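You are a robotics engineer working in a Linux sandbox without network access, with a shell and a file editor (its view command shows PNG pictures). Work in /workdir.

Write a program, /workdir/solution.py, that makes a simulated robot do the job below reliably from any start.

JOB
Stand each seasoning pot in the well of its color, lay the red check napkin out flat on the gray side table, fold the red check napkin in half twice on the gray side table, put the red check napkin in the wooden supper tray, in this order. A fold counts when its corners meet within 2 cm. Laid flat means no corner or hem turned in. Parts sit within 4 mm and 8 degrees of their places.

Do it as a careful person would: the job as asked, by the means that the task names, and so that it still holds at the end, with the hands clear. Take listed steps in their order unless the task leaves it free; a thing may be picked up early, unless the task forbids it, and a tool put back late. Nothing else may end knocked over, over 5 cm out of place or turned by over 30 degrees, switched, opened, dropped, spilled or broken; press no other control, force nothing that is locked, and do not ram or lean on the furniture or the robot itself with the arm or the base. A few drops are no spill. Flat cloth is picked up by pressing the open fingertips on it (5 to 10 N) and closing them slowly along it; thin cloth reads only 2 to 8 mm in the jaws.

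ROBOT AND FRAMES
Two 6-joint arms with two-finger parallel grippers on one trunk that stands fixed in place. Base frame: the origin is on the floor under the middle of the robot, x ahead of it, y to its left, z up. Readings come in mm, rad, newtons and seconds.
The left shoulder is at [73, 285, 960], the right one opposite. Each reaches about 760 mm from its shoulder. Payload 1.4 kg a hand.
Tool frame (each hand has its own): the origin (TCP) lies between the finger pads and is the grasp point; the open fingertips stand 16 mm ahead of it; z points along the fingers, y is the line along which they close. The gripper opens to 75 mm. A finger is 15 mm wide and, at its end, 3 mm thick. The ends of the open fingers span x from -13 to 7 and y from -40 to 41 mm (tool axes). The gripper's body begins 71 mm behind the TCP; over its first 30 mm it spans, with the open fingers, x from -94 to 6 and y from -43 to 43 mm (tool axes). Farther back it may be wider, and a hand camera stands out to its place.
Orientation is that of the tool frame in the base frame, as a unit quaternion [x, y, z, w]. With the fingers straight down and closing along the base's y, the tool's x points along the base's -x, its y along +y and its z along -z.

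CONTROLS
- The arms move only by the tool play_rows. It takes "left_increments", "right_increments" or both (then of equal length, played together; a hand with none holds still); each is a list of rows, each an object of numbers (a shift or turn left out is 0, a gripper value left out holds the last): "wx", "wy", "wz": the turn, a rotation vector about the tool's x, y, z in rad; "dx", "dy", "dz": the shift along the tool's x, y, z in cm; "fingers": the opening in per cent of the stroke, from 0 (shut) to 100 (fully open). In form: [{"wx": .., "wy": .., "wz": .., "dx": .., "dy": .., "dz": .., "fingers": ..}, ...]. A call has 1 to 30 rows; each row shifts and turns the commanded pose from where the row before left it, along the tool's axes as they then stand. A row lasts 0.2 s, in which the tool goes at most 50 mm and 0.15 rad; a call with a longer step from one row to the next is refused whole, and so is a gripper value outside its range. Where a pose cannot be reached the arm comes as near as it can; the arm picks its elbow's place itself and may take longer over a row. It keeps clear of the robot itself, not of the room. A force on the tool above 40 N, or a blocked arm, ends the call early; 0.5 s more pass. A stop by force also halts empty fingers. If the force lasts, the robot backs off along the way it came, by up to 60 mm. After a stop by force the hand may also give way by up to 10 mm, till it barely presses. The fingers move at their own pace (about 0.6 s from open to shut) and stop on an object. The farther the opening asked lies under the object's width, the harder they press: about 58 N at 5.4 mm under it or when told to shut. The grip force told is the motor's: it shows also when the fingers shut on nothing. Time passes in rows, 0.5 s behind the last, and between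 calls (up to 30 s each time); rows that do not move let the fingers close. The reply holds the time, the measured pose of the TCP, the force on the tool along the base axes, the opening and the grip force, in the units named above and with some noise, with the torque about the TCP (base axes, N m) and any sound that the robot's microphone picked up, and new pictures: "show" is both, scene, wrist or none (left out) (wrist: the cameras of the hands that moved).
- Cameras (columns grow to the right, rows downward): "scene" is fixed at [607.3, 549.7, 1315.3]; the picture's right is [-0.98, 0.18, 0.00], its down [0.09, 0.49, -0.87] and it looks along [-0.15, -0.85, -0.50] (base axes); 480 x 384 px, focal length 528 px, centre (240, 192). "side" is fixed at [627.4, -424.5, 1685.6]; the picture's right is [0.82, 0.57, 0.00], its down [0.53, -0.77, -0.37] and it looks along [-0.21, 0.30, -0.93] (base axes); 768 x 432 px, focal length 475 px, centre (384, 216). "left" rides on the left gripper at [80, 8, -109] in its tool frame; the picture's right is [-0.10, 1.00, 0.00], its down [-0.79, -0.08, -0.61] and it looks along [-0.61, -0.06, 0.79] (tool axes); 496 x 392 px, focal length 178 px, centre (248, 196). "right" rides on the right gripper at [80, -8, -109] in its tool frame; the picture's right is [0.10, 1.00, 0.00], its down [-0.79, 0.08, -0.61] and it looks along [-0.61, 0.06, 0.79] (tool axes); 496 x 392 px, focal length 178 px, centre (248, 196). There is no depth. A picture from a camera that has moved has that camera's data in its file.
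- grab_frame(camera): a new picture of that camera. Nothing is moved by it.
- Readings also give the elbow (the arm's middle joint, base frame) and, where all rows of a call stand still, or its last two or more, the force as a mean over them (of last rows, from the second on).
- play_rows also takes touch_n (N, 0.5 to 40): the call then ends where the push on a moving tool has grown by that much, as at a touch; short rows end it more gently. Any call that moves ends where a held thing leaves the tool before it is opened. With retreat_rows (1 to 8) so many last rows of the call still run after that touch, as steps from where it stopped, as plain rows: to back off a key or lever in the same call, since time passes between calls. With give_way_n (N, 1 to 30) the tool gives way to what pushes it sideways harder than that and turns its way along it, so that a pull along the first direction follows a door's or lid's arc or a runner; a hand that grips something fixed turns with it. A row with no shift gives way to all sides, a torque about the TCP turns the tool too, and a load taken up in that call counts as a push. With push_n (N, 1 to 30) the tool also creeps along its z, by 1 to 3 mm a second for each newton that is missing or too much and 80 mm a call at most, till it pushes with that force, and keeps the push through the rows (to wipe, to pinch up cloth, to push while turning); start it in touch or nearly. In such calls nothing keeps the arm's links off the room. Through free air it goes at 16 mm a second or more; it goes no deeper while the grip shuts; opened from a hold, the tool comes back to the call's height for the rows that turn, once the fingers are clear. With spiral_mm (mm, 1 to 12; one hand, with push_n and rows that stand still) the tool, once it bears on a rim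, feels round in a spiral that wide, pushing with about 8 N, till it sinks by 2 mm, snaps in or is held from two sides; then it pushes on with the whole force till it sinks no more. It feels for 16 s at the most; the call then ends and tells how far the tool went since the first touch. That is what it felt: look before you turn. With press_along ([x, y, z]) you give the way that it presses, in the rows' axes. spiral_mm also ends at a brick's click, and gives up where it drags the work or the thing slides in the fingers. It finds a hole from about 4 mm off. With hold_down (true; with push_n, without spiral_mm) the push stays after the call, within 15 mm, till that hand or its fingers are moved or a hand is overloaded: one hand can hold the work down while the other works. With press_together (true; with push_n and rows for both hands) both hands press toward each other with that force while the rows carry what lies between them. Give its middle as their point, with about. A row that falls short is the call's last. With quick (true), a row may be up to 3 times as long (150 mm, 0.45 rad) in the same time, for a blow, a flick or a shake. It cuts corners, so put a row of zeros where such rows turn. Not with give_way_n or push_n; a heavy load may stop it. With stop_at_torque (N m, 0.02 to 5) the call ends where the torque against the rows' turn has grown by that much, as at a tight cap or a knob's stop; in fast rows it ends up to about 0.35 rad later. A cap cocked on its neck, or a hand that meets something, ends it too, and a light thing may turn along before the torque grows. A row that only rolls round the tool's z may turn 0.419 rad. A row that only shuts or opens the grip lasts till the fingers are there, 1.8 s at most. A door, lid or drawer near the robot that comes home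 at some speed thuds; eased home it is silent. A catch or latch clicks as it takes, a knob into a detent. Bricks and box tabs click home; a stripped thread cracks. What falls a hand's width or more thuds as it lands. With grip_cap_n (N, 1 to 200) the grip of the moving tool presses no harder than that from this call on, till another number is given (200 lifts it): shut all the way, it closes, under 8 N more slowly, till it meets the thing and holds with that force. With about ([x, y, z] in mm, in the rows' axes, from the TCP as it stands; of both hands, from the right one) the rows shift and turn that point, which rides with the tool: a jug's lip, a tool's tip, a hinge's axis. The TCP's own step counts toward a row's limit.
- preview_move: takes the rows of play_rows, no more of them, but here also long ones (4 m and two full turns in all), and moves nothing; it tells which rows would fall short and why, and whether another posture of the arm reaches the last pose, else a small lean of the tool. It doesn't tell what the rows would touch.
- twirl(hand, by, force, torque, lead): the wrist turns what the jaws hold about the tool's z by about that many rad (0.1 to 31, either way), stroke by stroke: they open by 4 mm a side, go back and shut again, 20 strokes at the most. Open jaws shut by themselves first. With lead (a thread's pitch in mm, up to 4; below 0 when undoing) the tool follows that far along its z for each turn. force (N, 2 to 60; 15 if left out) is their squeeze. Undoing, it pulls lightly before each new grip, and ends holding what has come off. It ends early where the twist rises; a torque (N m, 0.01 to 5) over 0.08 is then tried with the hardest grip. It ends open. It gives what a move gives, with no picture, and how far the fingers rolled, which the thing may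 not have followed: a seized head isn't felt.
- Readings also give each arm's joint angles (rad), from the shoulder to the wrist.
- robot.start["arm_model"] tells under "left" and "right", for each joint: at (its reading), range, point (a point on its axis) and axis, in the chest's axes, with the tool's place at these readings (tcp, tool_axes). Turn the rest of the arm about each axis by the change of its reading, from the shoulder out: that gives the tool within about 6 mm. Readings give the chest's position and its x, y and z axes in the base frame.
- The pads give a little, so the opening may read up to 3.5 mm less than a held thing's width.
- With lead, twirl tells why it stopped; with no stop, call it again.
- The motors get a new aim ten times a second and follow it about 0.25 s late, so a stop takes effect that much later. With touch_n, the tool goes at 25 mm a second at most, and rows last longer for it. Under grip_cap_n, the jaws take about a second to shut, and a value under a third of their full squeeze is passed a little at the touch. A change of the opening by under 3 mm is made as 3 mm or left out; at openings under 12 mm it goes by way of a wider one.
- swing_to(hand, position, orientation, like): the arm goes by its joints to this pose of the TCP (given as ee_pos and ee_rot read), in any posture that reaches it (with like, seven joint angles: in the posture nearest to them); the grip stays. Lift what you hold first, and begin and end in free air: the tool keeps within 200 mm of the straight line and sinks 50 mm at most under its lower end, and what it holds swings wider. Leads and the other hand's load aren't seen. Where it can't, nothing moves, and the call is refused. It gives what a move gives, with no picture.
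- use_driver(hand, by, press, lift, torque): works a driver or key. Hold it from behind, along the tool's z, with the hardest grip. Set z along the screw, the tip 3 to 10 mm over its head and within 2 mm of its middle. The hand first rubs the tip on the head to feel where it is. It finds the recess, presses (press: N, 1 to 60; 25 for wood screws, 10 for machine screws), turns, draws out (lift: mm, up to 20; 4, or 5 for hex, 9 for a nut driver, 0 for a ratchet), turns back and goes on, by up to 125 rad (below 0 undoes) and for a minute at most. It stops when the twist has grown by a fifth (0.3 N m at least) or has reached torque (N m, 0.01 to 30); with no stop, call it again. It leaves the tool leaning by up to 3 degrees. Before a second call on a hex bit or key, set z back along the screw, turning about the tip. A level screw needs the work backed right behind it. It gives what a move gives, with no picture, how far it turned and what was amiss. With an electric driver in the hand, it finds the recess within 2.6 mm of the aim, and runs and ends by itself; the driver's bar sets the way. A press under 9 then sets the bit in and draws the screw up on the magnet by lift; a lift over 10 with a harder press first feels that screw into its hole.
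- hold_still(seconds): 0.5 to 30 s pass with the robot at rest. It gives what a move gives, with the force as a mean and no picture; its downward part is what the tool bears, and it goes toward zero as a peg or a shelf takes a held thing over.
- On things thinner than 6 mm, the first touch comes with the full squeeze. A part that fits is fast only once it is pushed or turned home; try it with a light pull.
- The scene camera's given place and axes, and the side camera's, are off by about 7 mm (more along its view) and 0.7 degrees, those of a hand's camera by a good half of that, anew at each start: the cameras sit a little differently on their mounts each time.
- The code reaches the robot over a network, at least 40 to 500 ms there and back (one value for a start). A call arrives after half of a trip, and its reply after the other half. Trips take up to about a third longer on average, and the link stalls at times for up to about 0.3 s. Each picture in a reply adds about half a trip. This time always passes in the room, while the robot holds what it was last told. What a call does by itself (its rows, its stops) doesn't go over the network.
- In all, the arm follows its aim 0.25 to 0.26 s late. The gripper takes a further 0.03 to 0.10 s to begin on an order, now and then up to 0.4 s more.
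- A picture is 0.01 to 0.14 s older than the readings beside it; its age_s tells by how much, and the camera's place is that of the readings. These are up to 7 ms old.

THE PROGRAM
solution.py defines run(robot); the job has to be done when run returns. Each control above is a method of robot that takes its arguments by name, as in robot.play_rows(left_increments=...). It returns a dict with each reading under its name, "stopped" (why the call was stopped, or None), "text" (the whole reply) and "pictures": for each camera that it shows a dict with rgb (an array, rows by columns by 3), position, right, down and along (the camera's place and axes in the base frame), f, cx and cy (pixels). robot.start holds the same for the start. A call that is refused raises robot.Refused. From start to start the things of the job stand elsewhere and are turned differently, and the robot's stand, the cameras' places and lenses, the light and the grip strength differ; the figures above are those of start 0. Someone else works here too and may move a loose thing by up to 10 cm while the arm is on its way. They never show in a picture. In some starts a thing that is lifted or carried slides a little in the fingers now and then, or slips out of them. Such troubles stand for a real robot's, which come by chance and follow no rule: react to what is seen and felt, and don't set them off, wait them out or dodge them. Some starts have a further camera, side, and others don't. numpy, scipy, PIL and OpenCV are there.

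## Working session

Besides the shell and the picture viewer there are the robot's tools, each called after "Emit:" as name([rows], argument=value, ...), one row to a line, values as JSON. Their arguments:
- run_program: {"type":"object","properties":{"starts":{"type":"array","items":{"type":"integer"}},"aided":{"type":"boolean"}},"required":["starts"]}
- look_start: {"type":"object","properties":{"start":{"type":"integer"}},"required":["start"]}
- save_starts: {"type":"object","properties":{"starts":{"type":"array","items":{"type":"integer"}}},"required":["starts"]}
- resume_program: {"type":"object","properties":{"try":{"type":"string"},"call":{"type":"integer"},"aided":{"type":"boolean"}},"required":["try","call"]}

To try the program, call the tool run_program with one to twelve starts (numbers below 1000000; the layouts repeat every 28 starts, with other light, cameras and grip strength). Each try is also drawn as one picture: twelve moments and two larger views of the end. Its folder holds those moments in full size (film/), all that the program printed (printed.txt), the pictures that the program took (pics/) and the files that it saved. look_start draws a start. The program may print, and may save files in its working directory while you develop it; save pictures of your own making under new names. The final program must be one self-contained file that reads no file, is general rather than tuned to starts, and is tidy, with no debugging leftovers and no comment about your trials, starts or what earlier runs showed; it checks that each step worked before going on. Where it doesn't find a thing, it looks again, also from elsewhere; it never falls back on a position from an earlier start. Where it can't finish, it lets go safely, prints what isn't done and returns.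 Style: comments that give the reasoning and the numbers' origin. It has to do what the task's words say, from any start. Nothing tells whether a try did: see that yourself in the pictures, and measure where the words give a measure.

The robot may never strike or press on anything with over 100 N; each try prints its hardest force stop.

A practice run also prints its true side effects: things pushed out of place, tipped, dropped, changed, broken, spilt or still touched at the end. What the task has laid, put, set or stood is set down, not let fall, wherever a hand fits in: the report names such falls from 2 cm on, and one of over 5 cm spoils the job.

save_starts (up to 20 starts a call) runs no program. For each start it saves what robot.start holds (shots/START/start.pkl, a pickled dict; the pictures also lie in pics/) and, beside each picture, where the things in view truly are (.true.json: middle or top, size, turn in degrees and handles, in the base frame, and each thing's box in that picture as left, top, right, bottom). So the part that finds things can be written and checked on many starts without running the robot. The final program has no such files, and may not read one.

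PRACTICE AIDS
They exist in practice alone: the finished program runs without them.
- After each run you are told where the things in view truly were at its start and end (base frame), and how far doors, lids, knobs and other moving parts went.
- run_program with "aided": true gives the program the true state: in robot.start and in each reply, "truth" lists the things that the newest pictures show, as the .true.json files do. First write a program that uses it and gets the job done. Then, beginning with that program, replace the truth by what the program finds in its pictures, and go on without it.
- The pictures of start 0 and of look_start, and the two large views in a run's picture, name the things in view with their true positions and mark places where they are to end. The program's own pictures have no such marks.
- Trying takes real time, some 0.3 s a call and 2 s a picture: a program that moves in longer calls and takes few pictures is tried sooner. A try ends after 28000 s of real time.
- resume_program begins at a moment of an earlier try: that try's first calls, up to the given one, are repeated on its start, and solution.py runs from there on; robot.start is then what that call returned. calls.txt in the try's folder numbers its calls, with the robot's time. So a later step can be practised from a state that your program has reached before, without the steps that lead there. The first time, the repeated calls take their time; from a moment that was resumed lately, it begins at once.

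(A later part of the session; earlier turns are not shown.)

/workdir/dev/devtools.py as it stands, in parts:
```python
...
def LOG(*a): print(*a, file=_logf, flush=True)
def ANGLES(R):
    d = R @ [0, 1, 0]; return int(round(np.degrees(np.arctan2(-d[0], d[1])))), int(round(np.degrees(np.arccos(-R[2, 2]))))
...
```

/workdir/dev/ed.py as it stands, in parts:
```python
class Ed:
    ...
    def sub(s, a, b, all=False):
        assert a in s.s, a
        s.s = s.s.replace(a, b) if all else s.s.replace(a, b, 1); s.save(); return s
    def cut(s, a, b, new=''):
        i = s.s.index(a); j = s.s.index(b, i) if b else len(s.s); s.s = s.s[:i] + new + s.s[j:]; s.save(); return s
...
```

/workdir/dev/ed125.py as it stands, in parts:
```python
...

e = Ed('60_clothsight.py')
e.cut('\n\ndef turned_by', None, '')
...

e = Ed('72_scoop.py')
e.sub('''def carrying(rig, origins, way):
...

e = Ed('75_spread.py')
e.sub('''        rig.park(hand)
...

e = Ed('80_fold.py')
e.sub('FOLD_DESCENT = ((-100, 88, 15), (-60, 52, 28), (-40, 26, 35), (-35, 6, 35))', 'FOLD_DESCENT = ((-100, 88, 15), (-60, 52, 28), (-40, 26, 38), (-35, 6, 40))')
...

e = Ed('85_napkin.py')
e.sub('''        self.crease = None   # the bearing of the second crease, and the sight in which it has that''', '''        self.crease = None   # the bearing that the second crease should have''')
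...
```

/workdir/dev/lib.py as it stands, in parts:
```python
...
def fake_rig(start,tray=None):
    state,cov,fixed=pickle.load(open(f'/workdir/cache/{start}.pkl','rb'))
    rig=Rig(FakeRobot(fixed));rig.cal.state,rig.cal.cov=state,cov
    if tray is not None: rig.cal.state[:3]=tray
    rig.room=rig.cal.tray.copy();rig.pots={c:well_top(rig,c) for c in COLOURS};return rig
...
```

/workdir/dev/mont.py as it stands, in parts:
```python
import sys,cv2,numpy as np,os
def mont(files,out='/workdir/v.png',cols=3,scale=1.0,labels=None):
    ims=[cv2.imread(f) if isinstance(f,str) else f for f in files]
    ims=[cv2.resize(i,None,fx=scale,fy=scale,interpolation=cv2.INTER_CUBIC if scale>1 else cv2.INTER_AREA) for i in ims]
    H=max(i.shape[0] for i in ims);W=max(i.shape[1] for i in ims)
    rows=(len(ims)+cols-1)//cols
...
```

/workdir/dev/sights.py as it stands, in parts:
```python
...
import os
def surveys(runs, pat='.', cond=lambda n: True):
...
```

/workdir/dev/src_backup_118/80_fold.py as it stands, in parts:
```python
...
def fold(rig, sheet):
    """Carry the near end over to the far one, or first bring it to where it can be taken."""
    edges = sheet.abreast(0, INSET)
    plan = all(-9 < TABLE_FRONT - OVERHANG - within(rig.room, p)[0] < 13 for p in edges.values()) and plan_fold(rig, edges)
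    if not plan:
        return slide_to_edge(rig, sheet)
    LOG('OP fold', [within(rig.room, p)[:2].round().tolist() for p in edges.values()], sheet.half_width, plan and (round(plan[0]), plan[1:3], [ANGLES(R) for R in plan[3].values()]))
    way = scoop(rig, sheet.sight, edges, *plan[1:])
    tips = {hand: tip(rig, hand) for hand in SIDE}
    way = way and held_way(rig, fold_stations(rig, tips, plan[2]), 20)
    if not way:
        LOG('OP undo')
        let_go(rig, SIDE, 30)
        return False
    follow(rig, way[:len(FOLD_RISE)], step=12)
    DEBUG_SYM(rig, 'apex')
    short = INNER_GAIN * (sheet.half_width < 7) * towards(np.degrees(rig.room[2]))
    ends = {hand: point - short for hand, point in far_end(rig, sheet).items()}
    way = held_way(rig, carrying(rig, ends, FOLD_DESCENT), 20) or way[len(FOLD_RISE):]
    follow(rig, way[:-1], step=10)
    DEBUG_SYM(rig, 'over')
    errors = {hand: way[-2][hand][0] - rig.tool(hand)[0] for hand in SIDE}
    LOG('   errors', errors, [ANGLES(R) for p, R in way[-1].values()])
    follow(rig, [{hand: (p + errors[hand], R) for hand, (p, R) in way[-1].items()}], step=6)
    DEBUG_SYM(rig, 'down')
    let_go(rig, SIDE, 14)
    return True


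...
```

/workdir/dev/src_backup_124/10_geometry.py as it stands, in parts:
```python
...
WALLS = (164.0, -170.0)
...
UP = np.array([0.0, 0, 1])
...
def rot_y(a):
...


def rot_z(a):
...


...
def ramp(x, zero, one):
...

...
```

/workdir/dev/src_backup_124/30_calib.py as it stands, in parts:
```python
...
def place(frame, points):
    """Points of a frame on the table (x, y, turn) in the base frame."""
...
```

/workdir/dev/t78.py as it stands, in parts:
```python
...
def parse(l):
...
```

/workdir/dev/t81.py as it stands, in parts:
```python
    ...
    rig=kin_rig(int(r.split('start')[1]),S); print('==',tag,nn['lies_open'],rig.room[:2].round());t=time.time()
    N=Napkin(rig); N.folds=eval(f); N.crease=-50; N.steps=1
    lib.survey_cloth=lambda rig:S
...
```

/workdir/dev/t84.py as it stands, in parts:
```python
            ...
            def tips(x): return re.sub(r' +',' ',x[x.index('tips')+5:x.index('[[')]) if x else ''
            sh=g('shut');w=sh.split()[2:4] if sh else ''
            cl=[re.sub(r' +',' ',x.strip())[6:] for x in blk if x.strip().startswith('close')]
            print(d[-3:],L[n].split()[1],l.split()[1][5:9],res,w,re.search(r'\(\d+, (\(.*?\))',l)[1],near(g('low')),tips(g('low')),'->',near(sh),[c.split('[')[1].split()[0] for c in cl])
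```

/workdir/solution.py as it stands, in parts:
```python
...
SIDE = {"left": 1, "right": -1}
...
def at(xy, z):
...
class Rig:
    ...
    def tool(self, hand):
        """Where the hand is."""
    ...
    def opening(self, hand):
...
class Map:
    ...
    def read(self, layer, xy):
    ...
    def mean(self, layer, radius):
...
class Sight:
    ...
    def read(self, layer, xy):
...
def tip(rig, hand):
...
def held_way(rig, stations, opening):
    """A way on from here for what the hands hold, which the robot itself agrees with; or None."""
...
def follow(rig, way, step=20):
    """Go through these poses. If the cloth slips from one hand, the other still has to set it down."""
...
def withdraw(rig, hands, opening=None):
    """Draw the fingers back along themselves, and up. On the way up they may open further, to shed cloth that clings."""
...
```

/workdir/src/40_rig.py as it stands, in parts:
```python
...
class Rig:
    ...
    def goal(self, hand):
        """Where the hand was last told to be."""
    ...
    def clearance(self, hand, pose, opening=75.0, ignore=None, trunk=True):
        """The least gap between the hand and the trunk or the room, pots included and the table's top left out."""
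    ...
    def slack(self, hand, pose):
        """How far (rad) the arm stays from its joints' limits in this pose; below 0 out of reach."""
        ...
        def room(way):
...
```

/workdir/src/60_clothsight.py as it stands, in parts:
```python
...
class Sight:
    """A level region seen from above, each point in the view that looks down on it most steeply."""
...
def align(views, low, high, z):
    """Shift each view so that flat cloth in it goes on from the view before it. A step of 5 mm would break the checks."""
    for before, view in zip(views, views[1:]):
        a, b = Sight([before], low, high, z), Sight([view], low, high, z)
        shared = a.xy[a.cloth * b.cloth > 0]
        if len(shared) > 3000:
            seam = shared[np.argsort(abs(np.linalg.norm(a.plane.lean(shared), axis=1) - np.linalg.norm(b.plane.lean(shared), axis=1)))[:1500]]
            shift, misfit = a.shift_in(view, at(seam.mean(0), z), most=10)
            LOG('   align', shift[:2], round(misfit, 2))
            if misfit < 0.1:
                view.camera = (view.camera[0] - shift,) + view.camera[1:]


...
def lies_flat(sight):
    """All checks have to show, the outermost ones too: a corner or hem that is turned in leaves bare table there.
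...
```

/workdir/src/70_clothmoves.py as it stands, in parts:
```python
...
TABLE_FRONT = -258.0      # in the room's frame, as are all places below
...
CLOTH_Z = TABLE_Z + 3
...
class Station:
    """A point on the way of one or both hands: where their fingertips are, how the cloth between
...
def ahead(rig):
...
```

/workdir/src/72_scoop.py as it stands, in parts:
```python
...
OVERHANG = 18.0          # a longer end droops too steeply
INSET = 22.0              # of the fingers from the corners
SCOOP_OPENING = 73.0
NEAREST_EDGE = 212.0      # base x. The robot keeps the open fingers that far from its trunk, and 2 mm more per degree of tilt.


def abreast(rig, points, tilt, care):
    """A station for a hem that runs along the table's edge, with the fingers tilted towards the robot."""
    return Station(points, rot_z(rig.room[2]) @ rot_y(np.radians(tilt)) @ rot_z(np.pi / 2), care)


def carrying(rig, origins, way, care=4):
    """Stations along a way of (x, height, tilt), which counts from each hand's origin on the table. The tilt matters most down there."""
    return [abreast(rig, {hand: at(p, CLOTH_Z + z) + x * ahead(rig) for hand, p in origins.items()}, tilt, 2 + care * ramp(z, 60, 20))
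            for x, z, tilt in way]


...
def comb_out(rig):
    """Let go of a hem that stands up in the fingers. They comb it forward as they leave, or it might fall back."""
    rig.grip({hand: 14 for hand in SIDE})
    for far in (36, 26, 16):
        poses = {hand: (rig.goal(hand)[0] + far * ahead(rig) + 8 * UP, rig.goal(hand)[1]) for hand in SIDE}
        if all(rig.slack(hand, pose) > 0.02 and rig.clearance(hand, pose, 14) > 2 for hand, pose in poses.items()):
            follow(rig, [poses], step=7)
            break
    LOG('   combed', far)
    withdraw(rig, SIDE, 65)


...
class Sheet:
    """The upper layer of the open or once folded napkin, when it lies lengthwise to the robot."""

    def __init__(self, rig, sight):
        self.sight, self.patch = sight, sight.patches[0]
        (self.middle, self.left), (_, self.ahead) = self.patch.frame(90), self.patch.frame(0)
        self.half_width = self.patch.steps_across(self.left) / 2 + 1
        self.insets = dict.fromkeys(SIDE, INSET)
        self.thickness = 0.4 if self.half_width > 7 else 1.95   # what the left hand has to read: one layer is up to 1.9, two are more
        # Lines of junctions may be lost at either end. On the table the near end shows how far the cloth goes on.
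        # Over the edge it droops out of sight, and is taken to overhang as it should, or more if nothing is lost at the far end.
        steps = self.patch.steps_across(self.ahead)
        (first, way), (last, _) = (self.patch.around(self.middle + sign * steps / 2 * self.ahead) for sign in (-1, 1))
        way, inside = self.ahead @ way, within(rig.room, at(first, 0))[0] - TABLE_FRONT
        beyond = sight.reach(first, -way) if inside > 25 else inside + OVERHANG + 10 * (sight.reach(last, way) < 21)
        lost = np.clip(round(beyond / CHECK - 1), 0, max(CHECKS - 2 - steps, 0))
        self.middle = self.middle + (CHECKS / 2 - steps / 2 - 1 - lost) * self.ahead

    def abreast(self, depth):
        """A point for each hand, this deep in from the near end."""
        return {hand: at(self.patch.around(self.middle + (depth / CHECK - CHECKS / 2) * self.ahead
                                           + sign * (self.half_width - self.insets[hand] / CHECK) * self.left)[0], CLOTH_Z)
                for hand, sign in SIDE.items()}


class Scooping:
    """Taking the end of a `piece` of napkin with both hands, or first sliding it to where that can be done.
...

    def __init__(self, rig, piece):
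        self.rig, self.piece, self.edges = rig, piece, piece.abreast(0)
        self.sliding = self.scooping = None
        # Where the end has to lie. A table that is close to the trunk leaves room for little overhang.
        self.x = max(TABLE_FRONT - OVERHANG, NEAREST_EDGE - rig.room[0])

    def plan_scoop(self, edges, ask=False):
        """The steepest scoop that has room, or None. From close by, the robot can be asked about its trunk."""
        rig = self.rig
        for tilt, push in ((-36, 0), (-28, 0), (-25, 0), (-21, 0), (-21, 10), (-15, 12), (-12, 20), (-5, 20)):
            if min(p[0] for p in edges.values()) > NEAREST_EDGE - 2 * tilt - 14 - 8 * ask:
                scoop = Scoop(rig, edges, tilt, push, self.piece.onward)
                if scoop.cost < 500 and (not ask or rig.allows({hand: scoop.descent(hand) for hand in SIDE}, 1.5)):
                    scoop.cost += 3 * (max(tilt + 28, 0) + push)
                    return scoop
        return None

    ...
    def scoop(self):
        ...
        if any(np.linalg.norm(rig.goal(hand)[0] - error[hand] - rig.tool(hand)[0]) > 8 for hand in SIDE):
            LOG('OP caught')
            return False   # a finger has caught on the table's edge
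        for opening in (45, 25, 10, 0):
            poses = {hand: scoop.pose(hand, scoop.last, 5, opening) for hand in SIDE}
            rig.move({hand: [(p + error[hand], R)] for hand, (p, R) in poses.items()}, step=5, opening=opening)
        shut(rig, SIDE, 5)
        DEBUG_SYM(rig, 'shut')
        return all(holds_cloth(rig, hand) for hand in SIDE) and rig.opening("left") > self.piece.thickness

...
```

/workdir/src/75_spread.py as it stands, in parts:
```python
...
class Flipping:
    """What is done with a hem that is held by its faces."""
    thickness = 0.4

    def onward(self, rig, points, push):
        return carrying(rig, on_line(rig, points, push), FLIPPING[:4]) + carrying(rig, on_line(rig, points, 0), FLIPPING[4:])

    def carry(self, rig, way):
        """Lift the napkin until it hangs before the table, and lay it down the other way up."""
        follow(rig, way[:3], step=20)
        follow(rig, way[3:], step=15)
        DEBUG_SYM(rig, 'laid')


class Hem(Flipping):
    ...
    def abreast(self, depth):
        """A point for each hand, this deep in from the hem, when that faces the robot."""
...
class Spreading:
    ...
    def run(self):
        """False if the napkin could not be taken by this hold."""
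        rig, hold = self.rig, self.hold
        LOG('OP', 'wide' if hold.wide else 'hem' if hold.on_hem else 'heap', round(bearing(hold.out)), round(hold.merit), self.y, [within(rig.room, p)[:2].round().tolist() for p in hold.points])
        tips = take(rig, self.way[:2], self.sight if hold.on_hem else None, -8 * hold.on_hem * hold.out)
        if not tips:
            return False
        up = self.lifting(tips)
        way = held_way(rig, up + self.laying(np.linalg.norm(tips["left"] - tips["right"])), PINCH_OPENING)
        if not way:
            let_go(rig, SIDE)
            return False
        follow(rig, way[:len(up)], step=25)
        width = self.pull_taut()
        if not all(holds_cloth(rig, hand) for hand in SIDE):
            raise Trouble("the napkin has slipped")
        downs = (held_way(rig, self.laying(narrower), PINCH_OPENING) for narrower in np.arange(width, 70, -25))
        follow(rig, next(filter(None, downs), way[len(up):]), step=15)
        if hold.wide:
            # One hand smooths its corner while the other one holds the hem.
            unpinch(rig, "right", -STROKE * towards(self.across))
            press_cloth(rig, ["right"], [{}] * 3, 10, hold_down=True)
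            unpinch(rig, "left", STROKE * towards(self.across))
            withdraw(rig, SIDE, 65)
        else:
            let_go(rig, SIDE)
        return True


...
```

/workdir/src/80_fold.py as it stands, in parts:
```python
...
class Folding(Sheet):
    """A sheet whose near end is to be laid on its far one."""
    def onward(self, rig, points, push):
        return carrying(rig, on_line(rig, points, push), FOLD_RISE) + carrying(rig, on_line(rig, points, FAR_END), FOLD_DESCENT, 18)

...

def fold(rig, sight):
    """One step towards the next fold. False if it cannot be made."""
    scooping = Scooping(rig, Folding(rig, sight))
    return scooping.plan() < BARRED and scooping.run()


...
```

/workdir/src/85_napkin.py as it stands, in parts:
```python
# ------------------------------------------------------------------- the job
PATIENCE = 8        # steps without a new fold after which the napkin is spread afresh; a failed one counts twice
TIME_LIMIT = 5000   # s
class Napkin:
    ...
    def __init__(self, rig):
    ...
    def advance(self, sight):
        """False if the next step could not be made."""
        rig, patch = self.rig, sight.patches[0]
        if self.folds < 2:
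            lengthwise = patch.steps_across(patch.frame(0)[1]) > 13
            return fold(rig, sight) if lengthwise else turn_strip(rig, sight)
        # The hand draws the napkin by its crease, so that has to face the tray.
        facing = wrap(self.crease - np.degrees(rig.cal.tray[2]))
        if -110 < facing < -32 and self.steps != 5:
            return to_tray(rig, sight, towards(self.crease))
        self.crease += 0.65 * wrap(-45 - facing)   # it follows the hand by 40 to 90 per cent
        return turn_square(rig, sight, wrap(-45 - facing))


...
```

```bash
cd /workdir/dev; cat > t93.py <<'EOF'
from sights import *
import lib
lib.LOG=lambda *a: print('   ',*a,end='')
for tag,S,nn in surveys(sys.argv[1:],'op',lambda n:(n.get('lies_open') or 0)>0.9):
    t=S.tray;reg=place(t, [-310, 100, 0]), place(t, [WALLS[0], 520, 0]), CLOTH_Z - 1
    print(tag,[len(p.nodes) for p in S.patches][:2],lies_flat(S),end='')
    align(S.views[1:],*reg);S=Sight(S.views,*reg);print(' ->',[len(p.nodes) for p in S.patches][:2],lies_flat(S),nn['lies_open'])
EOF
time python3 t93.py 124_start152 124_start159 124_start154
```

```text
124_152 op5 [180, 165] False       align [ 2.5 -0.5] 0.01       align [-10.  10.] 0.15 -> [184, 165] False 0.91
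124_152 op6 [188, 160] False       align [2.33 0.67] 0.01       align [10.   6.5] 0.17 -> [193, 159] False 0.91
124_152 op8 [185, 167] False       align [ 0.5 -0.5] 0.01       align [10.   6.5] 0.12 -> [184, 167] False 0.91
124_152 op9 [217, 120] False       align [ 2.  -0.5] 0.02       align [10.   5.5] 0.02 -> [338] False 0.91
124_152 op10 [194, 154] False       align [ 1.5 -0.5] 0.02       align [9.5 5.5] 0.01 -> [349] False 0.92
124_152 op11 [195, 164] False       align [ 2.  -0.5] 0.01       align [-10.  10.] 0.15 -> [363] False 0.91
124_152 op13 [345] False       align [ 2.5 -0.5] 0.01       align [4.5 0.5] 0.01 -> [347] False 0.93
124_152 op14 [245, 81] False       align [0.5 0.5] 0.04       align [10.   9.5] 0.09 -> [329] False 0.92
124_152 op15 [187, 173] False       align [ 2.33 -0.33] 0.02       align [10.   4.5] 0.05 -> [361] True 0.96
124_152 op16 [358] True       align [ 1.  -0.5] 0.02       align [6.5 3. ] 0.01 -> [357] True 0.96
124_152 op17 [203, 168] False       align [1.67 0.33] 0.01       align [-9.5 10. ] 0.38 -> [205, 172] False 0.97
124_152 op18 [183, 181] False       align [ 1.5 -0.5] 0.02       align [10.   7.5] 0.05 -> [361] True 0.97
124_152 op19 [235, 124] False       align [ 1.  -0.5] 0.01       align [10.   6.5] 0.03 -> [360] True 0.97
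124_152 op20 [234, 123] False       align [2.  0.5] 0.02       align [10.  6.] 0.02 -> [360] True 0.97
124_159 op3 [340] False       align [1.5 0.5] 0.05       align [0.5 1. ] 0.01 -> [338] False 0.94
124_159 op4 [360] False       align [1.5 0. ] 0.03       align [1.33 0.67] 0.01 -> [361] False 0.97
124_159 op5 [352] True       align [1.5 0.5] 0.02       align [1.5 1. ] 0.01 -> [352] True 0.97
124_159 op6 [361] True       align [1.5 0.5] 0.04       align [0.5 1. ] 0.01 -> [361] True 0.98
124_159 op7 [361] True       align [1.67 0.33] 0.01       align [1.5 1. ] 0.01 -> [361] True 1.0
124_159 op8 [358] True       align [1.67 0.33] 0.02       align [1.67 1.33] 0.01 -> [358] True 0.97
124_159 op9 [361] True       align [2.33 0.67] 0.02       align [2.  1.5] 0.01 -> [361] True 0.97
124_159 op10 [363] True       align [1.5 0. ] 0.01       align [ 3.  -0.5] 0.01 -> [361] True 0.99
124_159 op11 [361] True       align [ 1.67 -0.33] 0.03       align [1.5 0. ] 0.01 -> [361] True 0.97
124_159 op12 [361] True       align [0.5 1. ] 0.01       align [0.5 1.5] 0.01 -> [361] True 1.0
124_159 op13 [341] False       align [2.5 0.5] 0.02       align [2.5 0. ] 0.01 -> [341] False 0.92
124_159 op14 [359, 1] True       align [2.  0.5] 0.04       align [1.5 0.5] 0.01 -> [361] True 0.96
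124_159 op15 [361] True       align [2. 0.] 0.01       align [1.67 0.67] 0.01 -> [361] True 0.98
124_159 op16 [339] False       align [2.33 0.67] 0.03       align [2.  1.5] 0.01 -> [339] False 0.91
124_159 op17 [361] True       align [1.5 1. ] 0.01       align [1.33 0.67] 0.01 -> [361] True 1.0
124_159 op18 [360] True       align [2.  0.5] 0.02       align [2.5 0. ] 0.01 -> [361] True 0.97
124_154 op2 [343] False       align [ 2.  -0.5] 0.02       align [2. 1.] 0.01 -> [344] False 0.93
124_154 op3 [347] False       align [1.5 0.5] 0.03       align [1.5 1.5] 0.01 -> [347] False 0.96
124_154 op4 [360] False       align [1.5 1. ] 0.01       align [2.  2.5] 0.01 -> [359] True 0.98
124_154 op5 [360] False       align [2. 1.] 0.01       align [2.33 1.67] 0.0 -> [360] False 0.98
124_154 op6 [357] False       align [2.  0.5] 0.02       align [1.5 1.5] 0.01 -> [357] False 0.96
124_154 op7 [359] False       align [1.67 0.33] 0.01       align [1.5 1.5] 0.01 -> [359] False 0.96
124_154 op8 [361] True       align [1.  1.5] 0.02       align [1.  2.5] 0.01 -> [361] True 0.98
124_154 op9 [361] True       align [1.  1.5] 0.01       align [1.  1.5] 0.01 -> [361] True 0.97
124_154 op10 [361] True       align [2.  0.5] 0.01       align [1.67 1.33] 0.01 -> [361] True 1.0
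real	2m44.645s
user	3m41.641s
sys	0m2.231s
```

```bash
cd /workdir/dev; python3 - <<'EOF'
from ed import Ed
Ed('60_clothsight.py').sub('at(seam.mean(0), z), most=10)', 'at(seam.mean(0), z))')
e = Ed('72_scoop.py')
e.cut('    for far in (36, 26, 16):', '    withdraw(rig, SIDE, 65)', '''    tips = {hand: tip(rig, hand) for hand in SIDE}
    ways = (held_way(rig, carrying(rig, tips, ((far, 15, 25),)), 14) for far in (36, 20))
    follow(rig, next(filter(None, ways), []), step=7)
    LOG('   combed', [(tip(rig, hand) - tips[hand], ANGLES(rig.tool(hand)[1])) for hand in SIDE])
''')
e.sub('''        self.thickness = 0.4 if self.half_width > 7 else 1.95   # what the left hand has to read: one layer is up to 1.9, two are more
''', '')
e.sub('''    """The upper layer of the open or once folded napkin, when it lies lengthwise to the robot."""
''', '''    """The upper layer of the open or once folded napkin, when it lies lengthwise to the robot."""
''')
e.sub('''    def __init__(self, rig, piece):
        self.rig, self.piece, self.edges = rig, piece, piece.abreast(0)
''', '''    def __init__(self, rig, piece, least=0.0):
        self.rig, self.piece, self.edges = rig, piece, piece.abreast(0)
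        self.least = least   # what the left hand has to read when it holds the end
''')
e.sub('rig.opening("left") > self.piece.thickness', 'rig.opening("left") > self.least')
Ed('75_spread.py').sub('''    thickness = 0.4
''', '')
e = Ed('80_fold.py')
e.sub('''def fold(rig, sight):
    """One step towards the next fold. False if it cannot be made."""
    scooping = Scooping(rig, Folding(rig, sight))''', '''def fold(rig, sight, two_layers):
    """One step towards the next fold. False if it cannot be made. One layer reads 1.5 to 1.9 in the fingers, and two mostly more."""
    scooping = Scooping(rig, Folding(rig, sight), 1.95 * two_layers)''')
e = Ed('85_napkin.py')
e.sub('fold(rig, sight) if', 'fold(rig, sight, self.folds == 1 and self.steps < 4) if').sub('PATIENCE = 8 ', 'PATIENCE = 11')
EOF
sed -i 's/N.steps=1/N.steps=4/' t81.py; python3 t81.py 124_start154:op13:1 124_start156:op5:0 124_start156:op8:1 124_start154:op7:None  124_start158:op19:0; cd ..; python3 dev/build.py dev/devtools.py dev/cloth3.py dev/e61.py; python3 -m pyflakes solution.py 2>/dev/null | head; cp -r src dev/src_backup_125
```

```text
== 124_154 op13 0.5 [ 532. -432.]
OP scoopFolding [[-277.0, 390.0], [-273.0, 290.0]] (66, (-25, 0), [(-90, 43, 25), (90, 43, -25)])
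   tilt -25 0 66
   far left [-67.53 403.65 743.  ] 0.17333097746244142
   errors {'left': array([-0.,  0., -0.]), 'right': array([ 0.02,  0.  , -0.01])} [(-80, 40, -27), (97, 48, 28)]
   combed [(array([36.  , -0.08,  9.  ]), (-74, 43, -24)), (array([35.98, -0.09,  9.01]), (90, 49, 25))]
3.3 s
== 124_156 op5 0.98 [ 582. -380.]
OP scoopFolding [[-274.0, 435.0], [-277.0, 190.0]] (57, (-36, 0), [(-90, 41, 36), (90, 36, -36)])
   tilt -36 0 57
   far left [-62.29 429.92 743.  ] 0.17501954644801512
   far right [-70.02 177.91 743.  ] 0.2715890649017668
   errors {'left': array([-0.,  0., -0.]), 'right': array([-0.02, -0.  ,  0.  ])} [(-90, 34, -14), (94, 28, 12)]
TROUBLE the left hand has no way to [522.  50. 775.]
2.9 s
== 124_156 op8 0.49 [ 582. -380.]
OP scoopFolding [[-276.0, 391.0], [-273.0, 289.0]] (60, (-36, 0), [(-90, 49, 36), (90, 49, -36)])
   tilt -36 0 60
   far left [-69.28 394.44 743.  ] 0.24202978218289628
   errors {'left': array([-0.,  0., -0.]), 'right': array([-0.02, -0.01,  0.  ])} [(-78, 46, -29), (78, 46, 29)]
   combed [(array([36.  ,  0.05,  9.  ]), (-81, 35, -13)), (array([36.02,  0.06,  9.  ]), (95, 49, 14))]
2.8 s
== 124_154 op7 0.96 [ 532. -432.]
OP scoopOpenSheet [[-273.0, 434.0], [-273.0, 192.0]] (62, (-28, 0), [(-90, 44, 28), (90, 28, -28)])
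   tilt -28 0 62
   combed [(array([36.  , -0.08,  9.  ]), (-53, 32, 16)), (array([35.97, -0.09,  9.  ]), (93, 25, -3))]
2.4 s
== 124_158 op19 0.98 [ 532. -482.]
OP scoopFolding [[-274.0, 438.0], [-270.0, 188.0]] (53, (-28, 0), [(-90, 44, 28), (-90, 39, 28)])
   tilt -28 0 53
   far left [-66.4  438.45 743.  ] 0.2539677276687395
   far right [-62.5  187.56 743.  ] 0.1754622691362712
   errors {'left': array([ 0., -0.,  0.]), 'right': array([-0.,  0.,  0.])} [(-80, 19, -11), (-89, 25, -25)]
   combed [(array([36.  , -0.05,  9.  ]), (-80, 18, 3)), (array([36.  , -0.05,  9.  ]), (-89, 11, -10))]
3.4 s
```

```bash
cd /workdir/dev; python3 - <<'EOF'
from ed import Ed
e = Ed('72_scoop.py')
e.cut('    tips = {hand: tip(rig, hand) for hand in SIDE}\n    ways', '    withdraw(rig, SIDE, 65)', '''    for far in (COMB, 0.75 * COMB, 0.5 * COMB):
        poses = {hand: (rig.goal(hand)[0] + far * ahead(rig) + 8 * UP, rig.goal(hand)[1]) for hand in SIDE}
        if all(rig.slack(hand, pose) > 0 and rig.clearance(hand, pose, 14) > 0 for hand, pose in poses.items()):
            follow(rig, [poses], step=7)
            LOG('   combed', far)
            break
''')
e.sub('''def abreast(rig, points, tilt, care):
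    """A station for a hem that runs along the table's edge, with the fingers tilted towards the robot."""
    return Station(points, rot_z(rig.room[2]) @ rot_y(np.radians(tilt)) @ rot_z(np.pi / 2), care)
''', '''def abreast(rig, points, tilt, care, combs=False):
    """A station for a hem that runs along the table's edge, with the fingers tilted towards the robot."""
    return Station(points, rot_z(rig.room[2]) @ rot_y(np.radians(tilt)) @ rot_z(np.pi / 2), care,
                   {hand: 0.8 * COMB * ahead(rig) for hand in points if combs})
''')
e.sub('tilt, 2 + care * ramp(z, 60, 20))', 'tilt, 2 + care * ramp(z, 60, 20), z < 8)')
e.sub('SCOOP_OPENING = 73.0\n', 'SCOOP_OPENING = 73.0\nCOMB = 36.0              # the hem is 20 mm deep in the fingers, and has to come out at their tips\n')
EOF
python3 t81.py 124_start154:op13:1 124_start154:op10:0 124_start156:op5:0 124_start156:op8:1 124_start154:op7:None  124_start158:op19:0 124_start158:op10:None 124_start156:op4:None; cat t91.py
```

```text
== 124_154 op13 0.5 [ 532. -432.]
OP scoopFolding [[-277.0, 390.0], [-273.0, 290.0]] (66, (-25, 0), [(-90, 43, 25), (90, 43, -25)])
   tilt -25 0 66
   far left [-67.53 403.65 743.  ] 0.17333097746244142
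   errors {'left': array([-0.,  0., -0.]), 'right': array([ 0.02,  0.  , -0.01])} [(-76, 25, -13), (76, 52, 30)]
   combed 36.0
4.1 s
== 124_154 op10 1.0 [ 532. -432.]
OP scoopFolding [[-273.0, 445.0], [-274.0, 197.0]] (52, (-28, 0), [(-90, 39, 28), (90, 28, -28)])
   tilt -28 0 52
   far left [-67.2  445.43 743.  ] 0.21709296589028104
   far right [-66.2  196.86 743.  ] 0.24627624529027134
   errors {'left': array([-0.,  0., -0.]), 'right': array([ 0.03,  0.01, -0.01])} [(-84, 14, -10), (86, 27, 25)]
   combed 36.0
3.2 s
== 124_156 op5 0.98 [ 582. -380.]
OP scoopFolding [[-274.0, 435.0], [-277.0, 190.0]] (59, (-36, 0), [(-90, 41, 36), (90, 36, -36)])
   tilt -36 0 59
   far left [-62.29 429.92 743.  ] 0.17501954644801512
   far right [-70.02 177.91 743.  ] 0.2715890649017668
   errors {'left': array([-0.,  0., -0.]), 'right': array([-0.02, -0.  ,  0.  ])} [(-72, 31, -14), (94, 28, 12)]
   combed 36.0
3.5 s
== 124_156 op8 0.49 [ 582. -380.]
OP scoopFolding [[-276.0, 391.0], [-273.0, 289.0]] (65, (-36, 0), [(-90, 49, 36), (90, 49, -36)])
   tilt -36 0 65
   far left [-69.28 394.44 743.  ] 0.24202978218289628
   errors {'left': array([-0.,  0., -0.]), 'right': array([-0.02, -0.01,  0.  ])} [(-78, 46, -29), (78, 46, 29)]
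   combed 27.0
2.7 s
== 124_154 op7 0.96 [ 532. -432.]
OP scoopOpenSheet [[-273.0, 434.0], [-273.0, 192.0]] (130, (-28, 0), [(-90, 44, 28), (90, 28, -28)])
   tilt -28 0 130
   combed 27.0
2.3 s
== 124_158 op19 0.98 [ 532. -482.]
OP scoopFolding [[-274.0, 438.0], [-270.0, 188.0]] (57, (-28, 0), [(-90, 44, 28), (-90, 39, 28)])
   tilt -28 0 57
   far left [-66.4  438.45 743.  ] 0.2539677276687395
   far right [-62.5  187.56 743.  ] 0.1754622691362712
   errors {'left': array([ 0., -0.,  0.]), 'right': array([-0.,  0.,  0.])} [(-87, 25, 2), (-87, 40, -16)]
   combed 36.0
3.0 s
== 124_158 op10 0.93 [ 532. -482.]
OP scoopOpenSheet [[-274.0, 451.0], [-273.0, 217.0]] (174, (-25, 0), [(-90, 32, 25), (90, 25, -25)])
   tilt -25 0 174
   combed 27.0
3.2 s
== 124_156 op4 0.94 [ 582. -380.]
OP slide [[-239.0, 440.0], [-237.0, 192.0]] None
2.9 s
from lib import *
import lib
for s in (152,156,157,158,154,146,137,108):
    try: rig=fake_rig(s)
    except Exception as e: print(s,e);continue
    for w,y in ((252,313),(104,340),(104,360)):
        pts={h:place(rig.room,[0,y+g*w/2,CLOTH_Z]) for h,g in SIDE.items()}
        out=[]
        for tilt,care in ((35,6),(35,60),(45,60),(55,60)):
            way=((-100, 88, 15), (-60, 52, tilt*.75), (-40, 26, tilt), (-35, 6, tilt))
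            st=carrying(rig,on_line(rig,pts,0),FOLD_RISE)+[abreast(rig,{h:at(p,CLOTH_Z+z)+x*ahead(rig) for h,p in on_line(rig,pts,FAR_END).items()},t,2+care*ramp(z,60,20)) for x,z,t in way]
            plan=plan_way(rig,st,20)
            if not plan: out.append(None);continue
            r=[]
            for h,(p,R) in plan[1][-1].items():
                n=R[:,1]*np.sign(R[0,1]);r.append((int(np.degrees(np.arctan2(-n[2],n[0]))),int(np.degrees(np.arcsin(n[1]))),int(np.degrees(np.arcsin(R[1,2]))),round(float(rig.slack(h,(p,R))),2)))
            out.append((round(plan[0]),r))
        print(s,rig.room[:2].round(),w,y,str(out).replace(' ',''))
```

```bash
cd /workdir/dev; python3 - <<'EOF'
from ed import Ed
e = Ed('72_scoop.py')
e.sub('def carrying(rig, origins, way, care=4):', 'def carrying(rig, origins, way, exact=False):')
e.sub('''    return [abreast(rig, {hand: at(p, CLOTH_Z + z) + x * ahead(rig) for hand, p in origins.items()}, tilt, 2 + care * ramp(z, 60, 20), z < 8)
            for x, z, tilt in way]''', '''    return [abreast(rig, {hand: at(p, CLOTH_Z + z) + x * ahead(rig) for hand, p in origins.items()}, tilt,
                    2 + (18 if exact else 4) * ramp(z, 60, 20), exact and z < 8) for x, z, tilt in way]''')
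Ed('80_fold.py').sub('FOLD_DESCENT, 18)', 'FOLD_DESCENT, True)', True)
EOF
cat > t94.py <<'EOF'
from lib import *
import lib
class P(Folding):
    def __init__(s): pass
for s in (152,156,157,158,154,146,137,108,6,25):
    try: rig=fake_rig(s)
    except Exception as e: print(s,e);continue
    out=[]
    for w,y in ((252,313),(252,335),(104,340),(104,380)):
        sc=Scooping.__new__(Scooping);sc.rig=rig;sc.piece=P();x=max(TABLE_FRONT - OVERHANG, NEAREST_EDGE - rig.room[0])
        k=sc.plan_scoop({h:place(rig.room,[x,y+g*w/2,CLOTH_Z]) for h,g in SIDE.items()})
        out.append(k and (round(k.cost),k.tilt,[ANGLES(R) for p,R in k.way[-1].values()]))
    print(s,rig.room[:2].round(),str(out).replace(' ',''))
EOF
python3 t94.py; cd ..; python3 dev/build.py dev/devtools.py dev/cloth3.py dev/e61.py
```

```text
152 [ 532. -383.] [(48,-28,[(-88,11,-10),(86,27,25)]),(47,-25,[(-88,11,-10),(86,27,25)]),(55,-28,[(-81,40,-27),(96,48,28)]),(66,-28,[(-90,34,-14),(96,48,28)])]
156 [ 582. -380.] [(60,-36,[(-90,34,-14),(88,11,10)]),(60,-36,[(-84,14,-10),(94,28,12)]),(67,-36,[(-86,40,-16),(87,40,16)]),(68,-36,[(-90,34,-14),(83,47,19)])]
157 [ 534. -332.] [(56,-28,[(-88,11,-10),(85,30,26)]),(57,-28,[(-88,11,-10),(85,30,26)]),(54,-28,[(-80,40,-27),(97,48,28)]),(67,-28,[(-89,34,-14),(97,48,28)])]
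158 [ 532. -482.] [(62,-25,[(-90,34,-14),(89,25,25)]),(493,-28,[(-101,16,-9),(87,27,25)]),(497,-25,[(-78,46,-29),(80,40,27)]),(83,-25,[(-90,34,-14),(97,48,28)])]
154 [ 532. -432.] [(53,-28,[(-90,34,-14),(86,27,25)]),(52,-28,[(-88,11,-10),(86,27,25)]),(65,-25,[(-80,40,-27),(97,48,28)]),(71,-28,[(-90,34,-14),(97,48,28)])]
146 [ 482. -334.] [(147,-5,[(-89,25,-25),(89,25,25)]),(147,-5,[(-89,25,-25),(86,27,25)]),(164,-5,[(-79,46,-29),(90,52,40)]),(183,-5,[(-71,41,-38),(83,47,19)])]
137 [ 584. -484.] [(83,-36,[(-87,25,2),(88,11,10)]),(127,-36,[(-56,38,-7),(93,28,12)]),(72,-36,[(-84,47,-19),(78,46,29)]),(93,-36,[(-73,31,-14),(78,46,29)])]
108 [ 585. -330.] [(50,-36,[(-88,11,-10),(88,11,10)]),(49,-36,[(-88,11,-10),(94,28,12)]),(55,-36,[(-80,40,-27),(79,46,29)]),(74,-36,[(-90,34,-14),(84,47,19)])]
6 [ 484. -332.] [(147,-5,[(-89,25,-25),(89,25,25)]),(147,-5,[(-89,25,-25),(87,27,25)]),(169,-5,[(-80,40,-27),(90,52,40)]),(183,-5,[(-71,41,-38),(83,47,19)])]
25 [ 583. -484.] [(84,-36,[(-87,25,2),(88,11,10)]),(126,-36,[(-56,38,-7),(93,28,12)]),(74,-36,[(-83,47,-19),(78,46,29)]),(94,-36,[(-72,31,-14),(78,46,29)])]
```

```bash
cd /workdir; sed -i 's/scoop.cost < 500/scoop.cost < 400/' src/72_scoop.py; python3 dev/build.py dev/devtools.py dev/cloth3.py dev/e61.py; python3 -c "import ast;ast.parse(open('solution.py').read())"; rm -rf dev/src_backup_125; cp -r src dev/src_backup_125
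```

```text
(no output)
```

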